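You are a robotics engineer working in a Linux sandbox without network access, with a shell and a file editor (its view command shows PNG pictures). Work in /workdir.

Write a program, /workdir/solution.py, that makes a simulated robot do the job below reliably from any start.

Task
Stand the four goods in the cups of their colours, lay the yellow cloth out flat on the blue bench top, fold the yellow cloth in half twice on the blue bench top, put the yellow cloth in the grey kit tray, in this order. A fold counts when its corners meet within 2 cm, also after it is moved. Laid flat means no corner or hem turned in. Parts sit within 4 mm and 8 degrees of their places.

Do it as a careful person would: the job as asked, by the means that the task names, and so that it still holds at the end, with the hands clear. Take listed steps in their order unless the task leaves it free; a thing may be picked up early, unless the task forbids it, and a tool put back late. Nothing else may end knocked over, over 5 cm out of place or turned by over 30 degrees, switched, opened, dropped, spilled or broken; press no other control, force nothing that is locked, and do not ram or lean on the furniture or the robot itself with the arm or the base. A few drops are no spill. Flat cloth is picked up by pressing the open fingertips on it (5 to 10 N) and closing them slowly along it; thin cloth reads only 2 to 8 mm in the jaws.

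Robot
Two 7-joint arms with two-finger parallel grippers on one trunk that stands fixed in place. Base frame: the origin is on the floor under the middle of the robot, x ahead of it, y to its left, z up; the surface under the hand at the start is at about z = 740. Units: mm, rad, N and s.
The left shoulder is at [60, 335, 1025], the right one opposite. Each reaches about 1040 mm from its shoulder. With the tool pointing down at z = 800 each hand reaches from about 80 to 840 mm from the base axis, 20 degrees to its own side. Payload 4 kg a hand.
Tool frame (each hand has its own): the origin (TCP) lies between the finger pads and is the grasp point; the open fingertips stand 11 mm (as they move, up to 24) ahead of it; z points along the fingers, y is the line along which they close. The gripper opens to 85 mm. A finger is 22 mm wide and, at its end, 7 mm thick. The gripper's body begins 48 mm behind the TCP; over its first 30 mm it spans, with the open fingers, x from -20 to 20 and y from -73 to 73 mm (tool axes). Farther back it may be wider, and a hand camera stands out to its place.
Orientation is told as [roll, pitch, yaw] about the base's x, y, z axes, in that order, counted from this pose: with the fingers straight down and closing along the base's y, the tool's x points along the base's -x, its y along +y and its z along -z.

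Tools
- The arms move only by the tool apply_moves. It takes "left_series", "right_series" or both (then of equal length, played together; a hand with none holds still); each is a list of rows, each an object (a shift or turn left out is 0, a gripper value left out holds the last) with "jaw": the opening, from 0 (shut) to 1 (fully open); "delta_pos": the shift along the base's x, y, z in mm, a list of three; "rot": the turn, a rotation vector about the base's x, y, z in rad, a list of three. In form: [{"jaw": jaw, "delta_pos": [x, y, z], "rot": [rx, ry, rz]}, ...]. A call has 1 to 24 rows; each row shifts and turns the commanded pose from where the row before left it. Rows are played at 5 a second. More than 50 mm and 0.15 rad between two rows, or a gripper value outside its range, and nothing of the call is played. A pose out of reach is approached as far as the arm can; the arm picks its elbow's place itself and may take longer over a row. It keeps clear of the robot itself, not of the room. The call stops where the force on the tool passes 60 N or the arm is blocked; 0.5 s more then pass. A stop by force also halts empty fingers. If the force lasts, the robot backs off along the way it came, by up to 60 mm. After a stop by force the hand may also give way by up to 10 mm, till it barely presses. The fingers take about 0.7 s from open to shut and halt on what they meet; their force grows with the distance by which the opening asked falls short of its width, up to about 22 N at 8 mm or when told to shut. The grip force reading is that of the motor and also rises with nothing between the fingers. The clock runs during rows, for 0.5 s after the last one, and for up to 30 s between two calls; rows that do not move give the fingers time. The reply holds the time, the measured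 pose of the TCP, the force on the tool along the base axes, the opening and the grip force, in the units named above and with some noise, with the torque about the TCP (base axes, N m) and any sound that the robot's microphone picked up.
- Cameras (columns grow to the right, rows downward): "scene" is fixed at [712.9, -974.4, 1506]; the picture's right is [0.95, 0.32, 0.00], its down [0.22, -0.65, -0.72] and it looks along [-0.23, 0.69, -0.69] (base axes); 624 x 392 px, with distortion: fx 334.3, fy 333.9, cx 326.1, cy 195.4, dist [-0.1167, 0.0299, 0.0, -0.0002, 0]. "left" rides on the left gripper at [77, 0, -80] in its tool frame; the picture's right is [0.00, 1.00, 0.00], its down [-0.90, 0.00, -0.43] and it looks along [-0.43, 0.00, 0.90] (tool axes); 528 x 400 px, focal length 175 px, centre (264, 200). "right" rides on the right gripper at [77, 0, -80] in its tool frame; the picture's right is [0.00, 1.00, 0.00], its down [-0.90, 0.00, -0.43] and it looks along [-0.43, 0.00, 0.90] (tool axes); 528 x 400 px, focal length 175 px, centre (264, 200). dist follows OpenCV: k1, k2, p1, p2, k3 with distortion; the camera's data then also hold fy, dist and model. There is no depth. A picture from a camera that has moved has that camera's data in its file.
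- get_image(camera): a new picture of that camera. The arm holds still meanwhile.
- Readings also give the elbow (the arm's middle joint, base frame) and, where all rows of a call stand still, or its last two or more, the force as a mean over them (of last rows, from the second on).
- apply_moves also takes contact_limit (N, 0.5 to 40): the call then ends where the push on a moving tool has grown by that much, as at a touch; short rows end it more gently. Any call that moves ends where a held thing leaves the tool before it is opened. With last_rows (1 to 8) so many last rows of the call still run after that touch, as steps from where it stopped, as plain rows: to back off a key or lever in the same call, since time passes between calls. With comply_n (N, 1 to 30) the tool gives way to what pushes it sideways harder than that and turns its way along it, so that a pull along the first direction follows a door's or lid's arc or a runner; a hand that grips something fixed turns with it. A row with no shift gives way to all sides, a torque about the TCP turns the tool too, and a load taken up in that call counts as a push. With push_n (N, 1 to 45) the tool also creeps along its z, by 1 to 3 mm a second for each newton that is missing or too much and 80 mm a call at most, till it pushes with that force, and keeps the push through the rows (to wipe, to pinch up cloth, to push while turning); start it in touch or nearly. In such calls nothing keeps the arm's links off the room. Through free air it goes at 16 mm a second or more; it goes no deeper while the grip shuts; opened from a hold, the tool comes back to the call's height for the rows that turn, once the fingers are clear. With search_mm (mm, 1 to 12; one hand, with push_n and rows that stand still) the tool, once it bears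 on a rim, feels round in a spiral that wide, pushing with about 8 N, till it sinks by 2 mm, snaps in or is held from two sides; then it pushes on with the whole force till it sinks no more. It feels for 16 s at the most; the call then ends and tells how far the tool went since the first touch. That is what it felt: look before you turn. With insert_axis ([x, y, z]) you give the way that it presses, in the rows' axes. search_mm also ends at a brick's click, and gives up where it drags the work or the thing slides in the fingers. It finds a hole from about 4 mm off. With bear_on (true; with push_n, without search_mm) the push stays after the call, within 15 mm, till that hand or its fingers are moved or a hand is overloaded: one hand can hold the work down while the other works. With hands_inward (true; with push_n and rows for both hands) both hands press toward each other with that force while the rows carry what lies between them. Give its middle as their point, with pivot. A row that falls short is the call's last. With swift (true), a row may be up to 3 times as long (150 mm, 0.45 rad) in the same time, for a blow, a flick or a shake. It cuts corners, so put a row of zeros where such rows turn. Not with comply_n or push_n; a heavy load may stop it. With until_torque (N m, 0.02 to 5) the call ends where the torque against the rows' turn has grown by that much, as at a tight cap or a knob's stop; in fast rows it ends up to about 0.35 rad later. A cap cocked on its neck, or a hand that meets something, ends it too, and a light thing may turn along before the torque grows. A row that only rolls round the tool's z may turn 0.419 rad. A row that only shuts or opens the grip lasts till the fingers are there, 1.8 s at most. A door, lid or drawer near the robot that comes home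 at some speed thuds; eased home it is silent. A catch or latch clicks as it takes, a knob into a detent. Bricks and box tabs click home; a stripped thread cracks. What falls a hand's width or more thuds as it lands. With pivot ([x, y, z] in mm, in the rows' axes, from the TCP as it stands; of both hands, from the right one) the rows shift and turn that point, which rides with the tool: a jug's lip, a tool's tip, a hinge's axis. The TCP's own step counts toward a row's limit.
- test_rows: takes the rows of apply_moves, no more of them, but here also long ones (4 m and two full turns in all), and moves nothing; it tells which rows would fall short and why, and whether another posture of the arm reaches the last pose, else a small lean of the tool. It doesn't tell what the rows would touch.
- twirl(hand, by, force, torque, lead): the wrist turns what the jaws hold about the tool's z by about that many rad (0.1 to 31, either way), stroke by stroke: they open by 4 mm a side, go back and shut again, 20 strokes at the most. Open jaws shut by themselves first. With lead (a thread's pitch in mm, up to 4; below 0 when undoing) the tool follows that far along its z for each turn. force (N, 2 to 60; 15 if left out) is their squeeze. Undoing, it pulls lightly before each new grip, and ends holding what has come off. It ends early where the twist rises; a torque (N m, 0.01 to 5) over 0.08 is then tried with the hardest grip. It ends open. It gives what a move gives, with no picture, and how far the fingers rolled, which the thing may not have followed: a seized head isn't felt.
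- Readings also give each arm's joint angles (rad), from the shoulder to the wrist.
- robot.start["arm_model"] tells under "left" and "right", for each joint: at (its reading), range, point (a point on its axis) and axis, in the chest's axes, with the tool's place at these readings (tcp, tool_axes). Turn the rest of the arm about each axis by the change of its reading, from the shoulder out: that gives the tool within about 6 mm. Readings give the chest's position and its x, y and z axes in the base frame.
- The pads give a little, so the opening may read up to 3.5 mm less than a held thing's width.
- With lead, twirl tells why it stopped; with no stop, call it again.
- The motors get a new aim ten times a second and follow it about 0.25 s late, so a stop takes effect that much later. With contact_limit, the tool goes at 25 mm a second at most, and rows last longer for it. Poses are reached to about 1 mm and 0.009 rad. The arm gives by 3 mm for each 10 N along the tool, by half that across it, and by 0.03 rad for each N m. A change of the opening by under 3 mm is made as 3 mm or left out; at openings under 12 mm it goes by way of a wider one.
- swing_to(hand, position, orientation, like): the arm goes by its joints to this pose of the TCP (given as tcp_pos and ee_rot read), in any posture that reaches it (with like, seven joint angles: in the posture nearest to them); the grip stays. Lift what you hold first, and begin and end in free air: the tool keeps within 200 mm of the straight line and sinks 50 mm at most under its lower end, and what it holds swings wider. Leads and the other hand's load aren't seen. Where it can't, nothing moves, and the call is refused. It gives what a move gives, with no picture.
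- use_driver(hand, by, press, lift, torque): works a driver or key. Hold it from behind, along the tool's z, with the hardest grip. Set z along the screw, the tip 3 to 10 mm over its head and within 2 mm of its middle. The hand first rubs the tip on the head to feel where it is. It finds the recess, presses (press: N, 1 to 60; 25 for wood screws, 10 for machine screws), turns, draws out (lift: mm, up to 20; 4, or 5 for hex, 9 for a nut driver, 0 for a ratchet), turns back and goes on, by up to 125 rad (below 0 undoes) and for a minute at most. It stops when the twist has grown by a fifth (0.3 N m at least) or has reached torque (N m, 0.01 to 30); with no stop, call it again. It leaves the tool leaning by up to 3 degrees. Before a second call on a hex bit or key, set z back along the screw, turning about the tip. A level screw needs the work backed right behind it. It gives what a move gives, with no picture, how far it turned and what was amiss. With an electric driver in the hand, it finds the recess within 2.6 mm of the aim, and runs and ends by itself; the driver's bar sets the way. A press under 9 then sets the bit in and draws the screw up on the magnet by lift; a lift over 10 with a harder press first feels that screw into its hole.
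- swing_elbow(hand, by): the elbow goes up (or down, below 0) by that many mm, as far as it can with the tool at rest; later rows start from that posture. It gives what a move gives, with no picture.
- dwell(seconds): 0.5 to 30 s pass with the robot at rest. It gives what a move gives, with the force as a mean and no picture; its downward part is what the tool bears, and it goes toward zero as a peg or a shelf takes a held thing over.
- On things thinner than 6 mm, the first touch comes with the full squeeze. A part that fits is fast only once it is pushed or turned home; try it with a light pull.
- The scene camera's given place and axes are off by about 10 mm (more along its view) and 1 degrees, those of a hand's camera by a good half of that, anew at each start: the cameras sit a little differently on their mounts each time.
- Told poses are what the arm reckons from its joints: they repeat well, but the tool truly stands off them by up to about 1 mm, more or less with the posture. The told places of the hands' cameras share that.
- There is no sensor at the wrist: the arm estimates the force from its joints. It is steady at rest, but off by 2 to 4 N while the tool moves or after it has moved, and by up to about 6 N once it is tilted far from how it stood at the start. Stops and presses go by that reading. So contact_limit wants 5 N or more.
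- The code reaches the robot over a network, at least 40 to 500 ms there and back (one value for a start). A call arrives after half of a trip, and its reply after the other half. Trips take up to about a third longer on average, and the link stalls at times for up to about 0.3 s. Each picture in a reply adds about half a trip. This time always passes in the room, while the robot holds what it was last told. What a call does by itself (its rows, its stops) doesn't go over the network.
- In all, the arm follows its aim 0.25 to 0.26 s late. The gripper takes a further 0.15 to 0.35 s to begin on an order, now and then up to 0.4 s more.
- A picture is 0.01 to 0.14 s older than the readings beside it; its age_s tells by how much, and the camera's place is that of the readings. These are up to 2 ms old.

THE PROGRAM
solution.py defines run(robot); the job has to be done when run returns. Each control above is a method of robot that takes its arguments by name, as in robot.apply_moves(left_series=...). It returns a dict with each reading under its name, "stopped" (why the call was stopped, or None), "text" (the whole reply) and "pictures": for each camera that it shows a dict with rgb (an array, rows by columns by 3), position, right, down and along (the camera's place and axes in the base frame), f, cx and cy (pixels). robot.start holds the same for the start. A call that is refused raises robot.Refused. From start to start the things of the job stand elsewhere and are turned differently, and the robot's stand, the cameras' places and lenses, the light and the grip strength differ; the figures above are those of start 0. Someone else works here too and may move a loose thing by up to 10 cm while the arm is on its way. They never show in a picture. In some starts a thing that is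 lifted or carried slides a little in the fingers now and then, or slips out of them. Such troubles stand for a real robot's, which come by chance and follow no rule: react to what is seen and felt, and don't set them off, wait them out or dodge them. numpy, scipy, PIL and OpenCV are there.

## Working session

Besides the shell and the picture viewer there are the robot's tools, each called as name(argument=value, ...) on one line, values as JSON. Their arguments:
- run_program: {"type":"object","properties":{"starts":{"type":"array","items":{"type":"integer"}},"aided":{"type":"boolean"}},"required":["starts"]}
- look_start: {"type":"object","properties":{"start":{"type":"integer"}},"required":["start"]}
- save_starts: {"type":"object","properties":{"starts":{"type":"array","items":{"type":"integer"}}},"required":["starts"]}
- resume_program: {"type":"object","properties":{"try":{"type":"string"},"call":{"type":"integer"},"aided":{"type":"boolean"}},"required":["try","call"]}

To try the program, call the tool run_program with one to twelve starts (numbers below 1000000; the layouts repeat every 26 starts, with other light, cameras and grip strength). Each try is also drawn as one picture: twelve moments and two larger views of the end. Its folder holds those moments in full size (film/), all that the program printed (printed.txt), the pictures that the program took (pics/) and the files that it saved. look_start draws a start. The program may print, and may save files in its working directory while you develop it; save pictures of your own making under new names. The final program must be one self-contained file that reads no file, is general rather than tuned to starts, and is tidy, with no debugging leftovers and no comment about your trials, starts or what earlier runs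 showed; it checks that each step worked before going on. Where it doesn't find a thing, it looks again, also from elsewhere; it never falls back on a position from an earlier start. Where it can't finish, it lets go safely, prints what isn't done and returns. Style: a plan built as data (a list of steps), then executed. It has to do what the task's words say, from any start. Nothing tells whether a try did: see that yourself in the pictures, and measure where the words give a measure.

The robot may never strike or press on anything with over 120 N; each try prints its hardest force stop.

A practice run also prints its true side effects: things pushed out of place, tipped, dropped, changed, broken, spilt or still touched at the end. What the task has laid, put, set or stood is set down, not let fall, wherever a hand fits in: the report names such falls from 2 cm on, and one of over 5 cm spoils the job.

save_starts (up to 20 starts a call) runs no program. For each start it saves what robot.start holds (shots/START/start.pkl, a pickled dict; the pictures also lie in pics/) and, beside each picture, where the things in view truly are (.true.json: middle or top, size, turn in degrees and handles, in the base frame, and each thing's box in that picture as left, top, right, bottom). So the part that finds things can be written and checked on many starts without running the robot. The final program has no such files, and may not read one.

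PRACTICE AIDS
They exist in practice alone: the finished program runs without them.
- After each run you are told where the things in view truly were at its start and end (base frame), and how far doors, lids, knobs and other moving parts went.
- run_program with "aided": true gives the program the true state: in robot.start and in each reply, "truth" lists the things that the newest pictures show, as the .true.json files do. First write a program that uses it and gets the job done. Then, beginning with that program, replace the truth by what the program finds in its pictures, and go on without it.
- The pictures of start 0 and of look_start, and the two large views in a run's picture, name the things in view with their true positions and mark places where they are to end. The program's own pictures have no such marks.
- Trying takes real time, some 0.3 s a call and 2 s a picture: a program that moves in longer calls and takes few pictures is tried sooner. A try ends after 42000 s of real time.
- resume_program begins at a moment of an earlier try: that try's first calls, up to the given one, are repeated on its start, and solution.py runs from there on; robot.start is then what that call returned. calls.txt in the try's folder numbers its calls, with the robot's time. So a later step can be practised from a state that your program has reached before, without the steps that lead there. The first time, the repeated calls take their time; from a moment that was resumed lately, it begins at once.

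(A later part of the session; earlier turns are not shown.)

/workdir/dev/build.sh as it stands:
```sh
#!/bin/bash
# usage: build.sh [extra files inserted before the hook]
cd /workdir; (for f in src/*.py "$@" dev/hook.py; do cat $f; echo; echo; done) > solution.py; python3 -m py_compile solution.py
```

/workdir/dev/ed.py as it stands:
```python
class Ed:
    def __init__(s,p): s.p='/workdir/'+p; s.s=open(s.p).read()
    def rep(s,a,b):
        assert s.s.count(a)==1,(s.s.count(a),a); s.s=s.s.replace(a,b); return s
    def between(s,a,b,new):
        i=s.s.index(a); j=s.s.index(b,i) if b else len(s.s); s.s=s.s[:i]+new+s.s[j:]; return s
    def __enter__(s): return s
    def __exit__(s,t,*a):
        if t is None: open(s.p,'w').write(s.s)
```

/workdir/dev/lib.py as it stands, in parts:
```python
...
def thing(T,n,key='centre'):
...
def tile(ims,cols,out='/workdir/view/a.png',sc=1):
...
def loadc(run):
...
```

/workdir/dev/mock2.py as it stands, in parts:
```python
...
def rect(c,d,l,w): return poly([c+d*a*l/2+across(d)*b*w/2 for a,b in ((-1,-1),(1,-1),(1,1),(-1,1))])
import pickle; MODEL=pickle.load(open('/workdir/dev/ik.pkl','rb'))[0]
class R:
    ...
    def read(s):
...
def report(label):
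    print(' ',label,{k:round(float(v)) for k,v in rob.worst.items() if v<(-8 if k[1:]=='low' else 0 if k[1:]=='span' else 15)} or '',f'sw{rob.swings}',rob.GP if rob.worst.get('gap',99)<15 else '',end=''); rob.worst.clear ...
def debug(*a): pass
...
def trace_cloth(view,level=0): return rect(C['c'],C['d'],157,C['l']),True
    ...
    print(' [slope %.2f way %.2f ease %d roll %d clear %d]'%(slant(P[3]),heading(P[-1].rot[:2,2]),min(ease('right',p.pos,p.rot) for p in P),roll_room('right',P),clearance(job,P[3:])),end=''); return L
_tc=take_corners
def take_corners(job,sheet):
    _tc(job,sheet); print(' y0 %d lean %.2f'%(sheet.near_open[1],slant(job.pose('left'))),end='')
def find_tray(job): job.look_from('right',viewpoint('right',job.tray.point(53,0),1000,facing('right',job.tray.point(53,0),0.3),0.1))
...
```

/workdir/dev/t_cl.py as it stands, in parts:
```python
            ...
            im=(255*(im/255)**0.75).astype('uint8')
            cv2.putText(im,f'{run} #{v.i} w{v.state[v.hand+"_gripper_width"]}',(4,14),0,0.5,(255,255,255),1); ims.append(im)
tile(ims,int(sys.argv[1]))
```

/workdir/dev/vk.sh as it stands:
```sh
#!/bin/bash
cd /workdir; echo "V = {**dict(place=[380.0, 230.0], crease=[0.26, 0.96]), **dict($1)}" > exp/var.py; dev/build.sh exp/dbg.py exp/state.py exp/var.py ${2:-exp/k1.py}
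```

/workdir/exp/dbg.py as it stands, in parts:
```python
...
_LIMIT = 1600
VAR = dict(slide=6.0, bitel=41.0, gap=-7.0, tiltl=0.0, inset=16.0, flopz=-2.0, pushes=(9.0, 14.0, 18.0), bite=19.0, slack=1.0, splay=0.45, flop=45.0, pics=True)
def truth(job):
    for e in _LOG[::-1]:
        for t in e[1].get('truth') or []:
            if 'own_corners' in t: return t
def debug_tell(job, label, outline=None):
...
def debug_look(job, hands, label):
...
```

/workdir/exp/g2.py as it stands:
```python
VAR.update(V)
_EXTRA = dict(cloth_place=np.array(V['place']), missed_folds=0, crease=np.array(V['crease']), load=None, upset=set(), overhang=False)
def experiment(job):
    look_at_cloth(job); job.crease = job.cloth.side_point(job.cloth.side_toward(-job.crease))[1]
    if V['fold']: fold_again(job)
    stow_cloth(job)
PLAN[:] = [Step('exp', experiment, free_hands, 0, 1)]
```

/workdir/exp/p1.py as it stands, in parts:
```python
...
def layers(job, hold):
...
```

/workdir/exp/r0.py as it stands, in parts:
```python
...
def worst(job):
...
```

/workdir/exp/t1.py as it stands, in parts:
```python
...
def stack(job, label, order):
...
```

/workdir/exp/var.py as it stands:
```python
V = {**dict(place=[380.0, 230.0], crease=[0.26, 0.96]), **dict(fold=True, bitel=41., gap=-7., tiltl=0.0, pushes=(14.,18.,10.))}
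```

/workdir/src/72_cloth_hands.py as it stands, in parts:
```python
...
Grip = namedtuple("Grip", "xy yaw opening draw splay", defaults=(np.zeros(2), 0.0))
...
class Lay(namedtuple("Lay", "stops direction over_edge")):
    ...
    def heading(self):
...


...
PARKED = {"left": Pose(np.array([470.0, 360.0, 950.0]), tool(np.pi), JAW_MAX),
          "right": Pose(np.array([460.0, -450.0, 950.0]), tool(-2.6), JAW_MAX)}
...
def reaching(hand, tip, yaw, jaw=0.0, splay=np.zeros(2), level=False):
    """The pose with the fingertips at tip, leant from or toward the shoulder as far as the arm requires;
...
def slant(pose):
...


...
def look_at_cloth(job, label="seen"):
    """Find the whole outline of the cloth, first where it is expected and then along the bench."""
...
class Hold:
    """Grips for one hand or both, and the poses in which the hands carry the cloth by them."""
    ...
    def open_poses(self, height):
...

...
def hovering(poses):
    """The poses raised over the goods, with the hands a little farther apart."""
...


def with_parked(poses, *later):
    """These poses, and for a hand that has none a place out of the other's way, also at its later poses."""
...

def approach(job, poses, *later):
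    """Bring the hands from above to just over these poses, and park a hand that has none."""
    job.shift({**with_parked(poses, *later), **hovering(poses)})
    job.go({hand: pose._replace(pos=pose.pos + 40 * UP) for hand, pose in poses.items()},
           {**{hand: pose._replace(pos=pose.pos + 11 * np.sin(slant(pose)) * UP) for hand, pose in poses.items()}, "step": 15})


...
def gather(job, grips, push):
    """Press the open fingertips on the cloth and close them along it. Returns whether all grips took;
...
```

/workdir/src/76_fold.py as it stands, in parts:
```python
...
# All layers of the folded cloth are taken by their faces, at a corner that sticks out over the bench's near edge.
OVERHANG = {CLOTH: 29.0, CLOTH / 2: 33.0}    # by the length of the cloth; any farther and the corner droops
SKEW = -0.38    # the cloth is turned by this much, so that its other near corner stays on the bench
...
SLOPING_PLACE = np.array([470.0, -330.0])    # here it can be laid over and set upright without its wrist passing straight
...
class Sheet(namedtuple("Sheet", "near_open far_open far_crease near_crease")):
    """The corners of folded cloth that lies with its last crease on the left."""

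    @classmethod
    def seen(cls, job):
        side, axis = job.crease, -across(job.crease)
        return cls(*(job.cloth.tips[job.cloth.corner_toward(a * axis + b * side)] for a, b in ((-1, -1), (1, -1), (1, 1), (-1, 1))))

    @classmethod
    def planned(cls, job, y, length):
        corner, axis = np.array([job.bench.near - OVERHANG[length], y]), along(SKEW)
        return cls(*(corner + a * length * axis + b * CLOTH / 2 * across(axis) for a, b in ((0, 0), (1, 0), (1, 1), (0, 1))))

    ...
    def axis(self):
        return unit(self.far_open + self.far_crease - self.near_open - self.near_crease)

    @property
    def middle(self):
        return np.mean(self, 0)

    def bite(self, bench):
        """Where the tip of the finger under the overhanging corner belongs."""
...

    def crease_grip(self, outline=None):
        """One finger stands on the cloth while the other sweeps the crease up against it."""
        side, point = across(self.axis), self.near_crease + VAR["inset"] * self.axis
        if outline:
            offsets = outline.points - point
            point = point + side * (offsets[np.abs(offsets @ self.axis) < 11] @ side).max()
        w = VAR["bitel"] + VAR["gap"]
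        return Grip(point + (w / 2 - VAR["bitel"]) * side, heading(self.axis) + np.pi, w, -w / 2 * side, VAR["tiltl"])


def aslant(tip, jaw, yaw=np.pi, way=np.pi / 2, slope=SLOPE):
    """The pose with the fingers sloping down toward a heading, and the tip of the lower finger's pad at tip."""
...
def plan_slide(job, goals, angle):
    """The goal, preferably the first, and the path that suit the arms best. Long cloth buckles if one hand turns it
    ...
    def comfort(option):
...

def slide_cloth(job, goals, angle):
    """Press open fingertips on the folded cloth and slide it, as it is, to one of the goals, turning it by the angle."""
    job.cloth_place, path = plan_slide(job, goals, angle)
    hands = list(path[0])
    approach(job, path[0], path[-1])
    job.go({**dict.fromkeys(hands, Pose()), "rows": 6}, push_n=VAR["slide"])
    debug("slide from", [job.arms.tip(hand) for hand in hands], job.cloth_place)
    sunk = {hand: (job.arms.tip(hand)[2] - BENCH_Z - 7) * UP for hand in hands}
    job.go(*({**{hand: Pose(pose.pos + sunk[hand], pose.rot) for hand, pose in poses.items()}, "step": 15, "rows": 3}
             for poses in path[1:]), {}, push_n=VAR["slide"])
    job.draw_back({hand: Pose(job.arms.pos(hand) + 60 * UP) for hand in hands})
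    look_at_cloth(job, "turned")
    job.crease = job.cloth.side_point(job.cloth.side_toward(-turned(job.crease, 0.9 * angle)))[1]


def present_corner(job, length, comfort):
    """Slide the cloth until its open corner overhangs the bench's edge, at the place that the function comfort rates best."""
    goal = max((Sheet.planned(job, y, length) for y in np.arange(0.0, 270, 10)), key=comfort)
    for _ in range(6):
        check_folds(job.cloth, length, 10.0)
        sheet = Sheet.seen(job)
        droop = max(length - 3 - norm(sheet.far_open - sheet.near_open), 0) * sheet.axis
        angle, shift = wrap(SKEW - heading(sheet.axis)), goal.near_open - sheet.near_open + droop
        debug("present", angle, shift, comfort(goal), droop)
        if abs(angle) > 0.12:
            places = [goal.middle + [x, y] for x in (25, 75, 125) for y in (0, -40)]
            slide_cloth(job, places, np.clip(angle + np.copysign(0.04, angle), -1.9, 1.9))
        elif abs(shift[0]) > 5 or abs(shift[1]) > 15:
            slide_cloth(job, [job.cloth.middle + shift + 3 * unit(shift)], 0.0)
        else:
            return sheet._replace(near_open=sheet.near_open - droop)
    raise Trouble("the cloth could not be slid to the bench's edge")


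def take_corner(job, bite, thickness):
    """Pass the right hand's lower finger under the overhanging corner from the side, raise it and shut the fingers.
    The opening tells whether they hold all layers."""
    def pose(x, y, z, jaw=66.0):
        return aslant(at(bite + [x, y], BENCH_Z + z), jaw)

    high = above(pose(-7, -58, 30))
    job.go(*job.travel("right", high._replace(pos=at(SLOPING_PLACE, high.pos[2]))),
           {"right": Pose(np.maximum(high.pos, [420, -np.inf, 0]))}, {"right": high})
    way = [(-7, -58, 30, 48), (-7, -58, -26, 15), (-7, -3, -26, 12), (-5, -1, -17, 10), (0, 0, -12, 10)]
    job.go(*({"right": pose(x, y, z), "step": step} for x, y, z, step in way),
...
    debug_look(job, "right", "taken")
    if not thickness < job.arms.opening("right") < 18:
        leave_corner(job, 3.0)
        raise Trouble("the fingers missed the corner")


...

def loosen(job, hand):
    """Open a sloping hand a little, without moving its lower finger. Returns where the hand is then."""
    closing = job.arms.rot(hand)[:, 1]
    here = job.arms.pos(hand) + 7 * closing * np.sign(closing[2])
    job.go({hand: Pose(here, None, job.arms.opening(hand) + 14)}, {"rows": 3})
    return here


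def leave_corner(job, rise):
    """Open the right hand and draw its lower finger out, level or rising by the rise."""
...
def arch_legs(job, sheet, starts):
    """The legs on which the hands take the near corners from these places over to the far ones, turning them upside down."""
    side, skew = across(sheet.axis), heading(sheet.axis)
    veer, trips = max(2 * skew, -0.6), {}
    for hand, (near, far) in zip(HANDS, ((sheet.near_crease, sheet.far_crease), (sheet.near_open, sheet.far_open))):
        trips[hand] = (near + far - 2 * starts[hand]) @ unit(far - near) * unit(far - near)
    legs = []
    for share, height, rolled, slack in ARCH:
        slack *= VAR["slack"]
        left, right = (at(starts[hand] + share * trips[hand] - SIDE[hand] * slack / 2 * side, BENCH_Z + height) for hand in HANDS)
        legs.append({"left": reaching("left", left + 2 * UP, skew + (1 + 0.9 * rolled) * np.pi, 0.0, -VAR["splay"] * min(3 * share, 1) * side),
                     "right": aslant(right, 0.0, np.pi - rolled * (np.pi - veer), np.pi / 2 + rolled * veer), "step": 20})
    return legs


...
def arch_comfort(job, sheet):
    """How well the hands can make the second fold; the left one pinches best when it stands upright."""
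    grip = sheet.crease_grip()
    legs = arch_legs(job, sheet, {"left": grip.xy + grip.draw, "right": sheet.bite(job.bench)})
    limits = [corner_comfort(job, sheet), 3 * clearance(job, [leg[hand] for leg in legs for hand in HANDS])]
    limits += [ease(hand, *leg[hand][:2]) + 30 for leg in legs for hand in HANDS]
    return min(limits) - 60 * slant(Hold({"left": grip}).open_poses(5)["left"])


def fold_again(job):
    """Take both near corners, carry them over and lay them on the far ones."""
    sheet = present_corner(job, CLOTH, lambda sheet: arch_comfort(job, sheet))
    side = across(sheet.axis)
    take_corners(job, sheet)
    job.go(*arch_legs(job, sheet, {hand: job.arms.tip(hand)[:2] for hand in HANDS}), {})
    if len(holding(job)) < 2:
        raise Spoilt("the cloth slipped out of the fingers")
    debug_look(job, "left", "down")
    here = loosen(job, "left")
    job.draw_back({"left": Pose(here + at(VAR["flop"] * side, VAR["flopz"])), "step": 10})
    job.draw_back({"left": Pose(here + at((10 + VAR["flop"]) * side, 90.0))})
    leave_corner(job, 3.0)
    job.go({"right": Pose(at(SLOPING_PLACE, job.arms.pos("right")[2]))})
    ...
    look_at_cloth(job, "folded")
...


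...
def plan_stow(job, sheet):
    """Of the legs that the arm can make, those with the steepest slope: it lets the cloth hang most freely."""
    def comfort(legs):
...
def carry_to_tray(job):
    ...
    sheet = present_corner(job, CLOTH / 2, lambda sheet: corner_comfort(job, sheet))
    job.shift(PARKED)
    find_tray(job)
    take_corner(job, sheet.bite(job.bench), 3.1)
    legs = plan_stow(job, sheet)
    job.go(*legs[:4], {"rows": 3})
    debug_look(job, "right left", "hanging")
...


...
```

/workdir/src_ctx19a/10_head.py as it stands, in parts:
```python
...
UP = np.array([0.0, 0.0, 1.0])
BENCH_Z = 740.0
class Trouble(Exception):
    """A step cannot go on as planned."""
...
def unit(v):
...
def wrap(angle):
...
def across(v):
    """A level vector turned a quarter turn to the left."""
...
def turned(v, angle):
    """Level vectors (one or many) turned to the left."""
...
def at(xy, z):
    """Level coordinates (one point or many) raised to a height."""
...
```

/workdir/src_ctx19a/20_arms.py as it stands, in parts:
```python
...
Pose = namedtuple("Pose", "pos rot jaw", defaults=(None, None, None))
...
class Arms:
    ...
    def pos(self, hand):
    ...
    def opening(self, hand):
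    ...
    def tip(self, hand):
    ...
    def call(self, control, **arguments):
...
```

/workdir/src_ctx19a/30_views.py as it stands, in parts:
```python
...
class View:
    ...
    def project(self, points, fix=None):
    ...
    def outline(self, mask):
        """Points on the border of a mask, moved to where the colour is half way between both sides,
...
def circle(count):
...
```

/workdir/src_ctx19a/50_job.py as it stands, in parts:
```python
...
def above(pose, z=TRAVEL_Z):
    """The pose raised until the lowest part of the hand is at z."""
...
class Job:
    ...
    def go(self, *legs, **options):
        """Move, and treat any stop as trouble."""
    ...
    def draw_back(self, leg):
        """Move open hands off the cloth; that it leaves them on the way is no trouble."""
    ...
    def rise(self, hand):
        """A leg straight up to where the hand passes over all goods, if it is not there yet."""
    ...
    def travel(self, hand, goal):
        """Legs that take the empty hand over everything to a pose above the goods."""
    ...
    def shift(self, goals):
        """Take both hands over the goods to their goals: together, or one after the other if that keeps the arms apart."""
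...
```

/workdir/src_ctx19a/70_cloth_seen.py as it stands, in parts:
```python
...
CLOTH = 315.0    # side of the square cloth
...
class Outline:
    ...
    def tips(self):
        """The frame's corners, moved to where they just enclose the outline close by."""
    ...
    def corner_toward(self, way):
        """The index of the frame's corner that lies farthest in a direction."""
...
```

View /workdir/view/a.png

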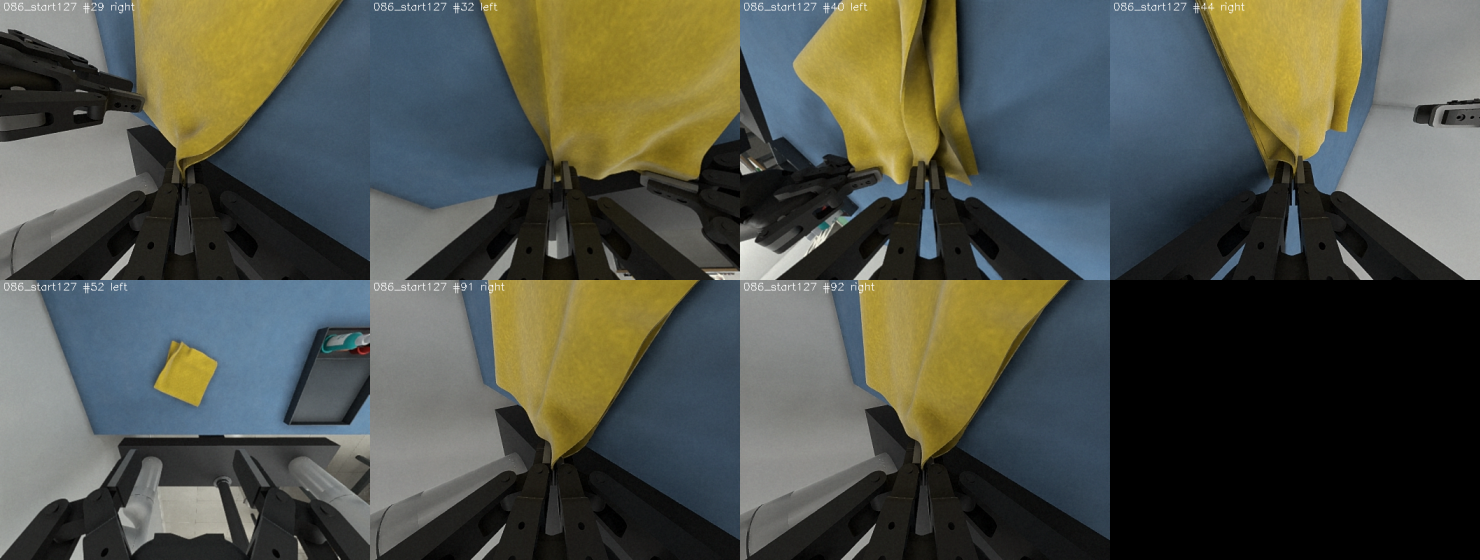

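```bash
cd /workdir && grep -E "present" runs/086_start127/dbg.txt | cut -c1-120; cat dev/t_pr.py; sed -n 1,40p dev/lib.py
```

```text
    present -0.14 [-2.99 -1.17] -5.80 [ 0. -0.]
    present 0.03 [-25.31  -6.59] -5.80 [ 0. -0.]
    present 0.03 [1.69 0.25] -5.80 [ 0. -0.]
    present -1.52 [-290.32  126.38] 11.00 [2.35 5.16]
    present 0.02 [-123.99    2.03] 11.00 [ 2.44 -1.02]
    present 0.01 [10.08 -3.25] 11.00 [ 0. -0.]
    present 0.02 [-0.42 -0.73] 11.00 [ 0. -0.]
# usage: t_pr.py NNN : presentations: wanted shift, true overhang and height of the near corners
import sys,re,glob,pickle,numpy as np
for d in sorted(glob.glob(f'/workdir/runs/{sys.argv[1]}_start*')):
    near=pickle.load(open(d+'/job.pkl','rb'))['bench'][0]; s=''; c=None
    for l in open(d+'/dbg.txt'):
        m=re.match(r'## (folded|turned) call (\d+) (\[\[.*\]\]) \[.*?\] open (\S+)',l)
        if m:
            c=np.array(eval(m[3]),float); o=float(m[4]); c=c[np.argsort(c[:,0])][:2 if o>0.38 else 4]; c=c[np.argsort(c[:,2])]
            if m[1]=='folded': s+=f"\n   {'H' if o>0.38 else 'Q'}{m[2]}"
        m=re.match(r'\s+present (\S+) \[\s*(\S+)\s+(\S+?)\s*\]',l)
        if m and abs(float(m[1]))<0.3 and c is not None:
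            s+=f" | a{float(m[1]):.2f} dx{float(m[2]):.0f}"+(' '+' '.join('%d/%d'%(near-p[0],p[2]-740) for p in c) if float(m[2])>-15 else '')
    print(d.split('_start')[1],s)
import glob,pickle,sys,time,os
os.environ.setdefault('OMP_NUM_THREADS','1'); os.environ.setdefault('OPENBLAS_NUM_THREADS','1')
exec(compile('\n\n'.join(open(f).read() for f in sorted(glob.glob('/workdir/src/*.py'))),'sol','exec'))
def debug(*a):
    if os.environ.get("D"): print("   ",*a)
VAR = dict(slide=6.0, bitel=41.0, gap=-7.0, tiltl=0.0, inset=16.0, xin=4.0, bite=19.0, slack=1.0, splay=0.45, flop=25.0, pics=False)
def unevenness(o): return max((1-o.spread)/0.035,(CLOTH-o.sides.min())/12,o.corner_gaps.max()/10,o.raggedness/8)
np.set_printoptions(precision=2,suppress=True,linewidth=200)
def load(run):
    L=pickle.load(open(f'/workdir/runs/{run}/log.pkl','rb')); st=L[0][1]; cams={}; V=[]
    for h in HANDS:
        if os.path.exists(f'/workdir/runs/{run}/job.pkl'):
            cams[h]=Camera.__new__(Camera); vars(cams[h]).update(pickle.load(open(f'/workdir/runs/{run}/job.pkl','rb'))['cams'][h])
        else: cams[h]=Camera(st['pictures'][h],np.array(st[h+'_tcp_pos'])); cams[h].balance(st['pictures'][h])
    last=None
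    for i,e in enumerate(L):
        r=e[1]
        if 'left_tcp_pos' in r: last=r
        for h in HANDS:
            if h in r.get('pictures',{}) and last:
                v=View(h,cams[h],r['pictures'][h],last[h+'_tcp_pos']); v.i=i; v.state=last; v.truth=r.get('truth'); V.append(v)
    return L,cams,V
def thing(T,n,key='centre'):
    for t in T or []:
        if n in t['name'] and key in t: return t
def bgr(v): return np.clip(v.rgb[:,:,::-1]*255,0,255).astype('uint8').copy()
def tile(ims,cols,out='/workdir/view/a.png',sc=1):
    ims=[cv2.resize(i,None,fx=sc,fy=sc,interpolation=cv2.INTER_AREA if sc<1 else cv2.INTER_CUBIC) for i in ims]
    h=max(i.shape[0] for i in ims); w=max(i.shape[1] for i in ims)
    ims=[cv2.copyMakeBorder(i,0,h-i.shape[0],0,w-i.shape[1],0) for i in ims]
    while len(ims)%cols: ims.append(np.zeros_like(ims[0]))
    cv2.imwrite(out,np.vstack([np.hstack(ims[i:i+cols]) for i in range(0,len(ims),cols)]))
_cal={}
def loadc(run):
    L,cams,V=load(run); f=f'/workdir/runs/{run}/fix.pkl'
    if os.path.exists(f'/workdir/runs/{run}/job.pkl'):
        j=pickle.load(open(f'/workdir/runs/{run}/job.pkl','rb')); return L,cams,V,Bench(*j['bench']),Tray(*j['tray'])
    if not os.path.exists(f):
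        k=next((i for i in range(2,len(V)-7) if [v.hand for v in V[i:i+8]]==['left','right']*4),None)
        b,t,a=calibrate(V[k:k+8],cams); pickle.dump(({h:cams[h].fix for h in cams},tuple(b),tuple(t)),open(f,'wb'))
```

```bash
cd /workdir && cat > dev/t_ov.py <<'E'
# usage: t_ov.py cols RUN call... : rectified top view round the cloth, with frame, tips and true corners
import sys; sys.path.insert(0,'/workdir/dev'); from lib import *
ims=[]
for a in sys.argv[2:]:
    if '_' in a: L,cams,V,bench,tray=loadc(a); run=a; continue
    for v in V:
        if v.i==int(a):
            o,_=trace_cloth(v); c=o.middle; R=130 if o.spread<0.37 else 200; S=440/(2*R)
            g=np.stack(np.meshgrid(np.arange(440),np.arange(440)),-1)
            xy=np.stack([c[0]+R-g[...,1]/S,c[1]+R-g[...,0]/S],-1)
            p=v.project(at(xy.reshape(-1,2),742.)).reshape(440,440,2).astype('float32')
            im=cv2.remap(bgr(v),p[...,0],p[...,1],cv2.INTER_CUBIC)
            P=lambda q:(int((c[1]+R-q[1])*S),int((c[0]+R-q[0])*S))
            cv2.line(im,P([bench.near,-999]),P([bench.near,999]),(255,255,0),1)
            for q in o.tips: cv2.drawMarker(im,P(q),(255,0,255),0,8)
            for q in thing(v.truth or v.state.get('truth'),'cloth','own_corners')['own_corners']: cv2.circle(im,P(q),2,(0,0,255),-1)
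            cv2.putText(im,f'{run} #{v.i}',(4,14),0,0.5,(255,255,255),1); ims.append(im)
tile(ims,int(sys.argv[1]))
E
python3 dev/t_ov.py 3 086_start127 22 52 59 72 81; grep get_image runs/086_start127/dbg.txt | cut -d' ' -f1 | tr '\n' ' '
```

```text
2 4 6 13 20 22 29 32 40 44 52 59 68 70 72 79 81 84 91 92 
```

View /workdir/view/a.png

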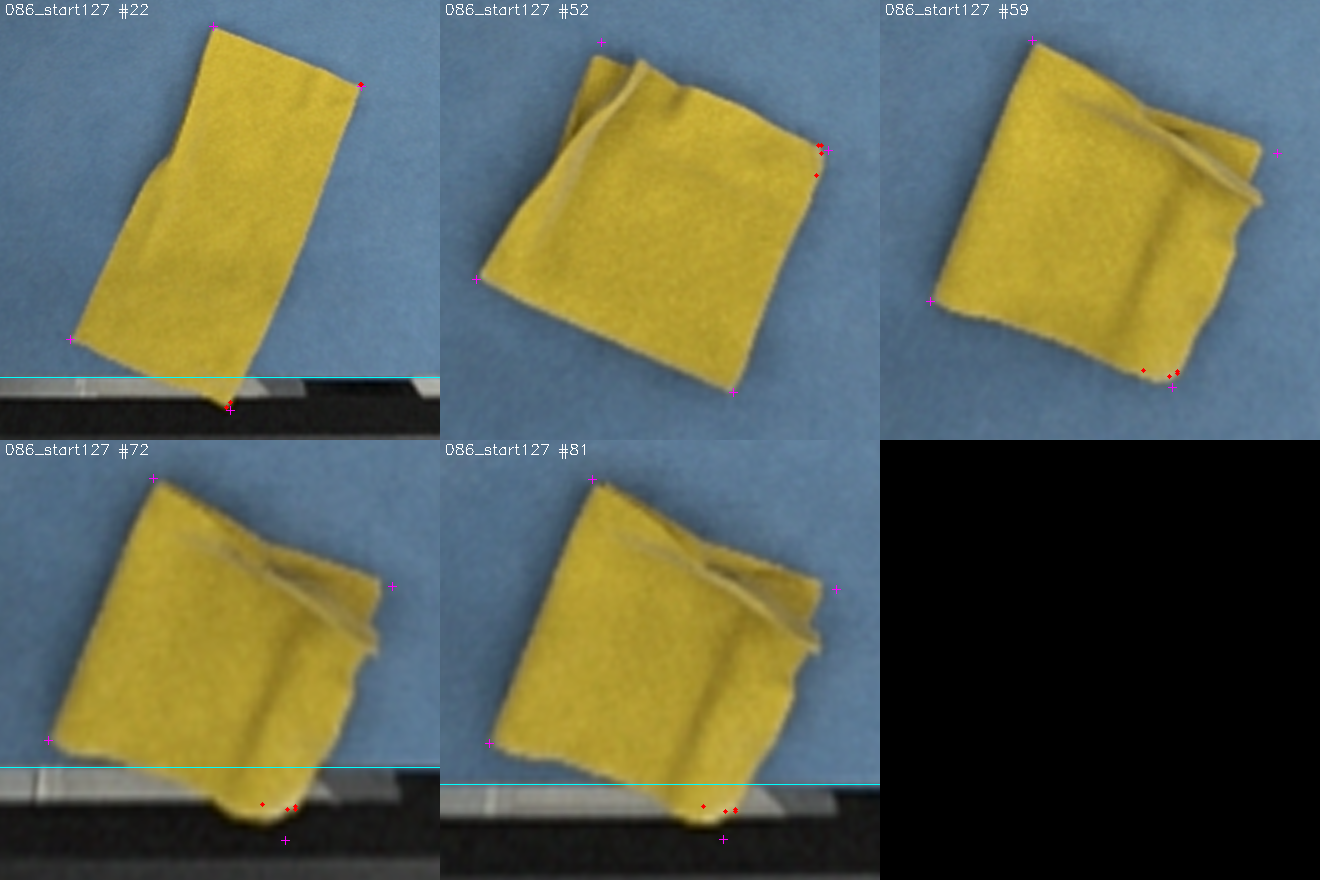

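```bash
cd /workdir && cat > dev/t_oh.py <<'E'
import sys; sys.path.insert(0,'/workdir/dev'); from lib import *
import re
rows=[]
for d in sorted(glob.glob('/workdir/runs/079_start*'))+glob.glob('/workdir/runs/086*'):
    run=os.path.basename(d); calls=[int(m[1]) for m in re.finditer(r'## turned call (\d+)',open(d+'/dbg.txt').read())]
    if not calls: continue
    L,cams,V,bench,tray=loadc(run)
    for v in V:
        if v.i in calls:
            t=thing(v.truth or v.state.get('truth'),'cloth','own_corners'); o,_=trace_cloth(v); c=np.array(t['own_corners']); q=o.spread<0.37
            c=c[np.argsort(c[:,0])][:4 if q else 2]
            if c[:,0].max()>bench.near+5 or np.ptp(c[:,1])>30: continue
            k=o.corner_toward(turned([-1,-1],-0.38)); p=o.points[np.argmax(o.points@turned([-1,-1],-0.38))]
            par=(v.position[0]-p[0])/(v.position[2]-742) if hasattr(v,'position') else 0
            rows.append((q,run[-3:],v.i,bench.near-o.tips[k][0],bench.near-o.points[:,0].min(),bench.near-c[:,0].min(),bench.near-c[:,0].max(),c[:,2].min()-740,c[:,2].max()-740,o.tips[k][1]-c[:,1].mean(),p[1]-c[:,1].mean(),par))
for r in sorted(rows): print('Q' if r[0] else 'H',r[1],r[2],'tips %.0f ext %.0f | true %.0f..%.0f z %.0f..%.0f | dy tips %.0f ext %.0f par %.2f'%r[3:])
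E
python3 dev/t_oh.py; grep -n "class View" -A12 src/30_views.py | head -20
```

```text
H 117 264 tips 3 ext 0 | true 1..-3 z 1..6 | dy tips -4 ext 5 par 0.00
H 117 271 tips 19 ext 16 | true 20..20 z -12..-5 | dy tips -6 ext -2 par 0.00
H 117 278 tips 14 ext 14 | true 21..19 z -26..-23 | dy tips -11 ext 3 par 0.00
H 117 285 tips 10 ext 21 | true 12..7 z -43..-39 | dy tips -16 ext -1 par 0.00
H 117 538 tips 2 ext 0 | true -1..-2 z 1..8 | dy tips -1 ext 2 par 0.00
H 117 545 tips 21 ext 19 | true 23..11 z -18..-5 | dy tips -5 ext -0 par 0.00
H 117 552 tips 20 ext 19 | true 28..14 z -24..-15 | dy tips -6 ext 2 par 0.00
H 117 559 tips 13 ext 17 | true 25..10 z -33..-30 | dy tips -10 ext -5 par 0.00
H 118 250 tips 8 ext 5 | true 4..1 z 1..3 | dy tips -0 ext -1 par 0.00
H 118 257 tips 28 ext 23 | true 21..20 z -7..-1 | dy tips -1 ext 1 par 0.00
H 118 611 tips 3 ext 1 | true -1..-5 z 1..5 | dy tips -1 ext 3 par 0.00
H 118 618 tips 27 ext 23 | true 22..8 z -13..2 | dy tips -3 ext 1 par 0.00
H 119 486 tips 27 ext 22 | true 18..17 z -2..-1 | dy tips -5 ext -2 par 0.00
H 120 300 tips 27 ext 25 | true 23..16 z -13..7 | dy tips -3 ext -1 par 0.00
H 120 554 tips 23 ext 20 | true 23..16 z -3..11 | dy tips -2 ext -1 par 0.00
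H 120 564 tips 24 ext 23 | true 26..21 z -10..8 | dy tips -4 ext -2 par 0.00
H 120 573 tips 26 ext 25 | true 29..27 z -15..3 | dy tips -5 ext -0 par 0.00
H 121 282 tips 9 ext 5 | true 3..-2 z 2..9 | dy tips -2 ext 1 par 0.00
H 121 289 tips 30 ext 25 | true 24..19 z -1..10 | dy tips -4 ext -1 par 0.00
H 121 456 tips 6 ext 1 | true -1..-3 z 1..3 | dy tips -8 ext 10 par 0.00
H 121 463 tips 29 ext 22 | true 22..19 z -7..-2 | dy tips -9 ext -7 par 0.00
H 121 634 tips 12 ext 7 | true 4..-3 z 1..3 | dy tips -4 ext 5 par 0.00
H 122 302 tips 30 ext 28 | true 25..15 z -4..3 | dy tips -6 ext -2 par 0.00
H 123 224 tips 7 ext 3 | true 5..3 z 1..3 | dy tips -0 ext 2 par 0.00
H 123 231 tips 26 ext 21 | true 24..22 z -4..-2 | dy tips -3 ext -0 par 0.00
H 124 249 tips 7 ext 5 | true 1..1 z 4..12 | dy tips -3 ext -1 par 0.00
H 124 256 tips 26 ext 24 | true 21..20 z -1..8 | dy tips -5 ext -2 par 0.00
H 124 397 tips 7 ext 4 | true 2..-5 z 1..2 | dy tips -3 ext 4 par 0.00
H 124 405 tips 26 ext 20 | true 20..13 z -1..0 | dy tips -3 ext 5 par 0.00
H 125 278 tips 6 ext 5 | true 2..-2 z 4..6 | dy tips -2 ext -1 par 0.00
H 125 286 tips 24 ext 22 | true 21..17 z -2..1 | dy tips -4 ext -0 par 0.00
H 125 294 tips 27 ext 26 | true 25..19 z -7..1 | dy tips -5 ext -0 par 0.00
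H 125 676 tips 8 ext 5 | true 3..-4 z 5..8 | dy tips -6 ext 3 par 0.00
H 125 683 tips 24 ext 20 | true 22..15 z -1..1 | dy tips -7 ext 3 par 0.00
H 125 691 tips 25 ext 20 | true 24..17 z -2..-2 | dy tips -8 ext 0 par 0.00
H 126 206 tips 4 ext 3 | true 1..1 z 1..5 | dy tips -2 ext -1 par 0.00
H 126 213 tips 26 ext 24 | true 25..22 z -6..2 | dy tips -4 ext -1 par 0.00
H 127 13 tips 4 ext 0 | true 0..-5 z 6..6 | dy tips -1 ext 4 par 0.00
H 127 22 tips 31 ext 27 | true 28..23 z -2..0 | dy tips -2 ext 1 par 0.00
H 127 420 tips 26 ext 24 | true 24..19 z -2..1 | dy tips -2 ext -0 par 0.00
H 127 464 tips 25 ext 24 | true 26..20 z -6..-2 | dy tips -3 ext 1 par 0.00
H 140 409 tips 27 ext 21 | true 21..20 z -13..-7 | dy tips -2 ext 4 par 0.00
H 140 631 tips 26 ext 24 | true 22..20 z -4..-3 | dy tips -2 ext -0 par 0.00
Q 118 290 tips 15 ext 8 | true 4..0 z 1..10 | dy tips -2 ext 4 par 0.00
Q 118 297 tips 35 ext 26 | true 23..18 z -3..9 | dy tips -1 ext -6 par 0.00
Q 118 664 tips 32 ext 28 | true 24..-2 z -2..21 | dy tips -1 ext -2 par 0.00
Q 120 619 tips 34 ext 27 | true 26..13 z -8..5 | dy tips -2 ext -3 par 0.00
Q 122 352 tips 33 ext 29 | true 25..17 z -10..9 | dy tips 1 ext 3 par 0.00
Q 123 269 tips 6 ext 4 | true 2..-5 z 3..12 | dy tips -4 ext -4 par 0.00
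Q 123 276 tips 33 ext 31 | true 29..22 z 0..10 | dy tips -4 ext -3 par 0.00
Q 124 453 tips 34 ext 29 | true 29..17 z -16..10 | dy tips -4 ext -2 par 0.00
Q 125 338 tips 34 ext 28 | true 25..13 z -5..11 | dy tips 2 ext 5 par 0.00
Q 125 722 tips 10 ext 3 | true -0..-3 z 7..14 | dy tips -2 ext -4 par 0.00
Q 125 729 tips 34 ext 26 | true 22..19 z -2..13 | dy tips -2 ext -6 par 0.00
Q 126 260 tips 30 ext 25 | true 25..14 z -2..10 | dy tips 1 ext 0 par 0.00
Q 127 72 tips 43 ext 33 | true 25..22 z -7..3 | dy tips -0 ext 1 par 0.00
Q 127 81 tips 33 ext 25 | true 16..13 z -2..5 | dy tips 0 ext -4 par 0.00
Q 140 457 tips 40 ext 35 | true 29..20 z -12..14 | dy tips 1 ext 0 par 0.00
Q 140 466 tips 33 ext 29 | true 21..15 z -6..15 | dy tips 1 ext 0 par 0.00
Q 140 683 tips 35 ext 30 | true 28..20 z -2..6 | dy tips -0 ext 0 par 0.00
39:class View:
40-    """One picture of a hand's camera with the pose it was taken from."""
41-
42-    def __init__(self, hand, camera, picture, tcp):
43-        self.hand, self.camera, self.tcp = hand, camera, np.array(tcp, float)
44-        self.told_axes = np.array([picture[k] for k in ("right", "down", "along")], float)
45-        self.told_focal, self.centre = picture["f"], np.array([picture["cx"], picture["cy"]], float)
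46-        rgb = picture["rgb"]
47-        if np.any(picture.get("dist", 0)):
48-            lens = np.array([[picture["f"], 0, picture["cx"]], [0, picture["fy"], picture["cy"]], [0, 0, 1]])
49-            square = lens.copy()
50-            square[1, 1] = picture["f"]
51-            rgb = cv2.undistort(rgb, lens, np.asarray(picture["dist"], float), None, square)
```

```bash
cd /workdir; cat > /tmp/e.py <<'E'
import sys; sys.path.insert(0,'dev')
from ed import Ed
with Ed('src/76_fold.py') as e:
    e.between('OVERHANG = {','SKEW =','''OVERHANG = {CLOTH: 21.0, CLOTH / 2: 26.0}    # by the length of the cloth; any farther and the corner droops
FEED = 17.0     # it is slid on by this much once a finger lies under it
''')
    e.between('''        return cls(*(job.cloth.tips''','''    @classmethod
    def planned''','''        tips = [job.cloth.tips[job.cloth.corner_toward(a * axis + b * side)] for a, b in ((1, -1), (1, 1), (-1, 1))]
        return cls(job.cloth.points[np.argmin(job.cloth.points @ (axis + side))], *tips)

''')
    e.rep('''        return unit(self.far_open + self.far_crease - self.near_open - self.near_crease)
''','''        return unit(self.far_open + self.far_crease - self.near_open - self.near_crease)

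    @property
    def fed(self):
        return Sheet(*(np.array(self) - FEED * self.axis))
''')
    e.rep('''        return np.array([bench.near - 15, self.near_open[1] + VAR["bite"]])''',
          '''        x = bench.near - 15
        return np.array([x, self.near_open[1] + (x - self.near_open[0]) * np.tan(heading(self.axis)) + VAR["bite"]])''')
    e.rep('''            offsets = outline.points - point
''','''            offsets = outline.points - FEED * self.axis - point
''')
    e.between('def slide_cloth(job, goals, angle):','    look_at_cloth(job, "turned")','''def press_along(job, path):
    """Press the open fingertips on the cloth just below them, and slide it along the path."""
    job.go({**dict.fromkeys(path[0], Pose()), "rows": 6}, push_n=VAR["slide"])
    sunk = {hand: (job.arms.tip(hand)[2] - BENCH_Z - 7) * UP for hand in path[0]}
    job.go(*({**{hand: Pose(pose.pos + sunk[hand], pose.rot) for hand, pose in poses.items()}, "step": 15, "rows": 3}
             for poses in path[1:]), {}, push_n=VAR["slide"])


def slide_cloth(job, goals, angle):
    """Slide the folded cloth, as it is, to one of the goals, turning it by the angle."""
    job.cloth_place, path = plan_slide(job, goals, angle)
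    approach(job, path[0], path[-1])
    press_along(job, path)
    job.draw_back({hand: Pose(job.arms.pos(hand) + 60 * UP) for hand in path[0]})
''')
    e.between('''        droop = max(length''','''        if abs(angle) > 0.12''','''        angle, shift = wrap(SKEW - heading(sheet.axis)), goal.near_open - sheet.near_open
        debug("present", angle, shift, comfort(goal))
''')
    e.rep('return sheet._replace(near_open=sheet.near_open - droop)','return sheet')
    e.between('def take_corner(job, bite, thickness):','def loosen(','''def take_corner(job, sheet, thickness):
    """Pass the right hand's lower finger under the overhanging corner from the side, slide the cloth out over it
    with the left hand, and shut the fingers. Their opening tells whether they hold all layers."""
    def pose(x, y, z, jaw=66.0):
        return aslant(at(sheet.bite(job.bench) + [x, y], BENCH_Z + z), jaw)

    spot = sheet.near_open + 100 * sheet.axis + 95 * across(sheet.axis)
    feed = [{"left": reaching("left", at(spot - way * sheet.axis, BENCH_Z + 7), heading(sheet.axis) + np.pi, 76.0, level=True)}
            for way in (0, FEED + 2)]
    approach(job, *feed)
    high = above(pose(-7, -58, 30))
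    job.go(*job.travel("right", high._replace(pos=at(SLOPING_PLACE, high.pos[2]))),
           {"right": Pose(np.maximum(high.pos, [420, -np.inf, 0]))}, {"right": high})
    way = [(-7, -58, 30, 48), (-7, -58, -26, 15), (-7, -3, -26, 12), (-5, -1, -17, 10), (0, 0, VAR["rest"], 10)]
    job.go(*({"right": pose(x, y, z), "step": step} for x, y, z, step in way))
    debug_look(job, "", "under")
    press_along(job, feed)
    debug_look(job, "right", "fed")
    job.go(*({"right": pose(0, 0, 3, jaw), "step": 10} for jaw in np.linspace(66.0, 0.0, 6)), {"rows": 4})
    job.draw_back({"left": Pose(job.arms.pos("left") + 45 * UP)})
    debug_look(job, "right", "taken")
    if not thickness < job.arms.opening("right") < 18:
        leave_corner(job, 3.0)
        raise Trouble("the fingers missed the corner")


def take_crease(job, sheet):
    """Pinch the end of the halved cloth's crease with the left hand."""
    grip = sheet.crease_grip(job.cloth)
    pose = reaching("left", at(grip.xy, BENCH_Z + 9), grip.yaw, grip.opening, level=True)
    for push in VAR["pushes"]:
        job.go({"left": pose._replace(pos=pose.pos + 40 * UP)}, {"left": pose, "step": 15})
        if gather(job, {"left": grip}, push):
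            debug_look(job, "left", "pinched")
            return
    leave_corner(job, 3.0)
    raise Trouble("the fingers missed the crease")


''')
    e.rep('''    side = across(sheet.axis)
    take_corners(job, sheet)
''','''    take_corner(job, sheet, 1.9)
    sheet, side = sheet.fed, across(sheet.axis)
    take_crease(job, sheet)
''')
    e.rep('''    grip = sheet.crease_grip()
    legs = arch_legs(job, sheet, {''','''    grip = sheet.fed.crease_grip()
    legs = arch_legs(job, sheet.fed, {''')
    e.rep('-VAR["splay"] * min(3 * share, 1) * side','-np.interp(share, (0, 0.33, 0.68, 0.95), (0, 0.45, 0.45, VAR["splay"])) * side')
    e.rep('''    take_corner(job, sheet.bite(job.bench), 3.1)
    legs = plan_stow(job, sheet)
''','''    take_corner(job, sheet, 3.1)
    job.go(job.rise("left"), {"left": PARKED["left"]})
    legs = plan_stow(job, sheet.fed)
''')
    e.rep('''        return Grip(point + (w / 2 - VAR["bitel"]) * side, heading(self.axis) + np.pi, w, -w / 2 * side, VAR["tiltl"])''','''        return Grip(point + (w / 2 - VAR["bitel"]) * side, heading(self.axis) + np.pi, w, -w / 2 * side)''')
with Ed('exp/dbg.py') as e:
    e.rep('flopz=-2.0, pushes=(9.0, 14.0, 18.0), ','flopz=0.0, rest=-15.0, pushes=(14.0, 18.0, 10.0), ')
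    e.rep('bite=19.0','bite=21.0'); e.rep('splay=0.45','splay=0.8')
with Ed('dev/mock2.py') as e:
    e.rep('''_tc=take_corners
def take_corners(job,sheet):''','''_tc=take_crease
def take_crease(job,sheet):''')
E
python3 /tmp/e.py; dev/build.sh exp/dbg.py; python3 dev/mock2.py 2>&1 | sed "s/{'rlow': -33}//g; s/ sw[0-9]//g" | cut -c1-330 | tr -s ' '
```

```text
216 544 under {'rlow': -33, 'gap': 0} (array([325., 290., 763.]), array([330., 207., 919.])) fed {'rlow': -22, 'gap': 9} (array([308., 297., 763.]), array([201., 265., 762.])) taken {'rlow': -13, 'gap': 9} (array([308., 297., 763.]), array([201., 265., 771.])) pinched y0 246 lean 0.32 down {'rj5': 7} down F under 
216 544 under {'rlow': -33, 'gap': 0} (array([325., 250., 763.]), array([330., 167., 919.])) fed {'rlow': -22, 'gap': 9} (array([308., 257., 763.]), array([201., 225., 762.])) taken {'rlow': -13, 'gap': 9} (array([308., 257., 763.]), array([201., 225., 771.])) pinched y0 206 lean 0.32 down down F under {'rlow': -
266 494 under {'rlow': -33, 'gap': 5} (array([374., 221., 762.]), array([376., 137., 919.])) fed {'rlow': -22, 'gap': 9} (array([362., 225., 762.]), array([251., 195., 762.])) taken {'rlow': -13, 'gap': 9} (array([357., 228., 762.]), array([251., 195., 771.])) pinched y0 176 lean 0.16 down down F under {'rlow': -
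266 544 under {'rlow': -33, 'gap': 5} (array([374., 221., 762.]), array([376., 137., 919.])) fed {'rlow': -22, 'gap': 9} (array([362., 225., 762.]), array([251., 195., 762.])) taken {'rlow': -13, 'gap': 9} (array([357., 228., 762.]), array([251., 195., 771.])) pinched y0 176 lean 0.16 down down F under {'rlow': -
316 494 under {'rlow': -33, 'gap': 9} (array([423., 171., 761.]), array([420., 87., 919.])) fed {'rlow': -22, 'gap': 9} (array([417., 173., 761.]), array([301., 145., 762.])) taken {'rlow': -13, 'gap': 9} (array([405., 178., 761.]), array([301., 145., 771.])) pinched y0 126 lean 0.08 down down F under {'rlow': -
316 544 under {'rlow': -33, 'gap': 9} (array([423., 171., 761.]), array([420., 87., 919.])) fed {'rlow': -22, 'gap': 9} (array([417., 173., 761.]), array([301., 145., 762.])) taken {'rlow': -13, 'gap': 9} (array([405., 178., 761.]), array([301., 145., 771.])) pinched y0 126 lean 0.08 down down F under {'rlow': -
316 644 under {'rlow': -33, 'gap': 9} (array([423., 191., 761.]), array([420., 107., 919.])) fed {'rlow': -22, 'gap': 9} (array([417., 193., 761.]), array([301., 165., 762.])) taken {'rlow': -13, 'gap': 9} (array([405., 198., 761.]), array([301., 165., 771.])) pinched y0 146 lean 0.08 down down F under {'rlow': -
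366 494 under {'rlow': -33, 'gap': 9} (array([473., 51., 761.]), array([351., 25., 762.])) fed {'rlow': -22, 'gap': 9} (array([467., 53., 761.]), array([351., 25., 762.])) taken {'rlow': -13, 'gap': 9} (array([455., 58., 761.]), array([351., 25., 771.])) pinched y0 6 lean 0.00 down down F under {'rlow': -33
366 544 under {'rlow': -33, 'gap': 9} (array([473., 91., 761.]), array([351., 65., 762.])) fed {'rlow': -22, 'gap': 9} (array([467., 93., 761.]), array([351., 65., 762.])) taken {'rlow': -13, 'gap': 9} (array([455., 98., 761.]), array([351., 65., 771.])) pinched y0 46 lean 0.00 down down F under {'rlow': -3
366 594 under {'rlow': -33, 'gap': 9} (array([473., 141., 761.]), array([351., 115., 762.])) fed {'rlow': -22, 'gap': 9} (array([467., 143., 761.]), array([351., 115., 762.])) taken {'rlow': -13, 'gap': 9} (array([455., 148., 761.]), array([351., 115., 771.])) pinched y0 96 lean 0.00 down down F under {'rlow': -3
416 494 under {'rlow': -33, 'gap': 9} (array([523., 51., 761.]), array([401., 25., 762.])) fed {'rlow': -22, 'gap': 9} (array([517., 53., 761.]), array([401., 25., 762.])) taken {'rlow': -13, 'gap': 9} (array([505., 58., 761.]), array([401., 25., 771.])) pinched y0 6 lean 0.00 down down F under {'rlow': -33
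416 544 under {'rlow': -33, 'gap': 9} (array([523., 91., 761.]), array([401., 65., 762.])) fed {'rlow': -22, 'gap': 9} (array([517., 93., 761.]), array([401., 65., 762.])) taken {'rlow': -13, 'gap': 9} (array([505., 98., 761.]), array([401., 65., 771.])) pinched y0 46 lean 0.00 down down F under {'rlow': -3
416 644 under {'rlow': -33, 'gap': 9} (array([523., 191., 761.]), array([401., 165., 762.])) fed {'rlow': -22, 'gap': 9} (array([517., 193., 761.]), array([401., 165., 762.])) taken {'rlow': -13, 'gap': 9} (array([505., 198., 761.]), array([401., 165., 771.])) pinched y0 146 lean 0.00 down down F under {'rlow': -
```

```bash
cd /workdir && cat > /tmp/e.py <<'E'
import sys; sys.path.insert(0,'dev')
from ed import Ed
with Ed('src/76_fold.py') as e:
    e.between('''    spot = sheet.near_open + 100''','''    high = above(pose(-7''','''    job.shift(PARKED)
''')
    e.rep('''    debug_look(job, "", "under")
''','''    debug_look(job, "", "under")
    spot = sheet.near_open + 100 * sheet.axis + 100 * across(sheet.axis)
    feed = [{"left": reaching("left", at(spot - way * sheet.axis, BENCH_Z + 7), heading(sheet.axis) + np.pi, 76.0, level=True)}
            for way in (0, FEED + 2)]
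    job.go(hovering(feed[0]))
    lower_hands(job, feed[0])
''')
    e.rep('''    pose = reaching("left", at(grip.xy, BENCH_Z + 9), grip.yaw, grip.opening, level=True)
    for push in VAR["pushes"]:
        job.go({"left": pose._replace(pos=pose.pos + 40 * UP)}, {"left": pose, "step": 15})
''','''    for push in VAR["pushes"]:
        lower_hands(job, Hold({"left": grip}).open_poses(7))
''')
    e.rep('''    job.shift(PARKED)
    find_tray(job)
''','''    job.shift(PARKED)
    find_tray(job)
''')
with Ed('src/72_cloth_hands.py') as e:
    e.rep('''def approach(job, poses, *later):
    """Bring the hands from above to just over these poses, and park a hand that has none."""
    job.shift({**with_parked(poses, *later), **hovering(poses)})
    job.go({hand: pose._replace(pos=pose.pos + 40 * UP) for hand, pose in poses.items()},
           {**{hand: pose._replace(pos=pose.pos + 11 * np.sin(slant(pose)) * UP) for hand, pose in poses.items()}, "step": 15})
''','''def lower_hands(job, poses):
    job.go({hand: pose._replace(pos=pose.pos + 40 * UP) for hand, pose in poses.items()},
           {**{hand: pose._replace(pos=pose.pos + 11 * np.sin(slant(pose)) * UP) for hand, pose in poses.items()}, "step": 15})


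def approach(job, poses, *later):
    """Bring the hands from above to just over these poses, and park a hand that has none."""
    job.shift({**with_parked(poses, *later), **hovering(poses)})
    lower_hands(job, poses)
''')
with Ed('dev/mock2.py') as e:
    e.rep("if v<(-8 if k[1:]=='low' else 0 if k[1:]=='span' else 15)}","if v<(-35 if k=='rlow' else -8 if k=='llow' else 0 if k[1:]=='span' else 8 if k=='gap' else 15)}")
    e.rep("rob.worst.get('gap',99)<15","rob.worst.get('gap',99)<8")
E
python3 /tmp/e.py; dev/build.sh exp/dbg.py; python3 dev/mock2.py 2>&1 | sed "s/ sw[0-9]//g" | cut -c1-330 | tr -s ' '
```

```text
216 544 under fed taken pinched y0 246 lean 0.32 down {'rj5': 7} down F under fed taken [slope 1.10 way 2.88 ease 3 roll 165 clear 0] hanging down S 
216 544 under fed taken pinched y0 206 lean 0.32 down down F under fed taken [slope 1.10 way -1.94 ease 16 roll 322 clear 0] hanging down S 
266 494 under fed taken pinched y0 176 lean 0.16 down down F under fed taken [slope 1.10 way -1.94 ease 19 roll 340 clear 0] hanging down S 
266 544 under fed taken pinched y0 176 lean 0.16 down down F under fed taken [slope 0.85 way -1.94 ease 31 roll 337 clear 0] hanging down S 
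316 494 under fed taken pinched y0 126 lean 0.08 down down F under fed taken [slope 1.10 way 1.20 ease 26 roll 129 clear -1] hanging down S 
316 544 under fed taken pinched y0 126 lean 0.08 down down F under fed taken [slope 1.10 way 1.20 ease -1 roll 133 clear -1] hanging down S 
316 644 under fed taken pinched y0 146 lean 0.08 down down F under fed taken [slope 0.85 way 1.20 ease 6 roll 139 clear -1] hanging down S 
366 494 under fed taken pinched y0 6 lean 0.00 down down F under fed taken [slope 1.10 way 1.20 ease 46 roll 103 clear -1] hanging down S 
366 544 under fed taken pinched y0 46 lean 0.00 down down F under fed taken [slope 1.10 way 1.20 ease 40 roll 104 clear -1] hanging down S 
366 594 under fed taken pinched y0 96 lean 0.00 down down F under fed taken [slope 1.10 way 1.20 ease 22 roll 104 clear -1] hanging down S 
416 494 under fed taken pinched y0 6 lean 0.00 down down F under fed taken [slope 1.10 way 1.20 ease 77 roll 77 clear -1] hanging down S 
416 544 under fed taken pinched y0 46 lean 0.00 down down F under fed taken [slope 1.10 way 1.20 ease 77 roll 77 clear -1] hanging down S 
416 644 under fed taken pinched y0 146 lean 0.00 down down F under fed taken [slope 1.10 way 1.20 ease 59 roll 71 clear -1] hanging down S 
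```

```bash
cd /workdir && dev/vk.sh "fold=True" exp/g2.py
```

```text
(no output)
```

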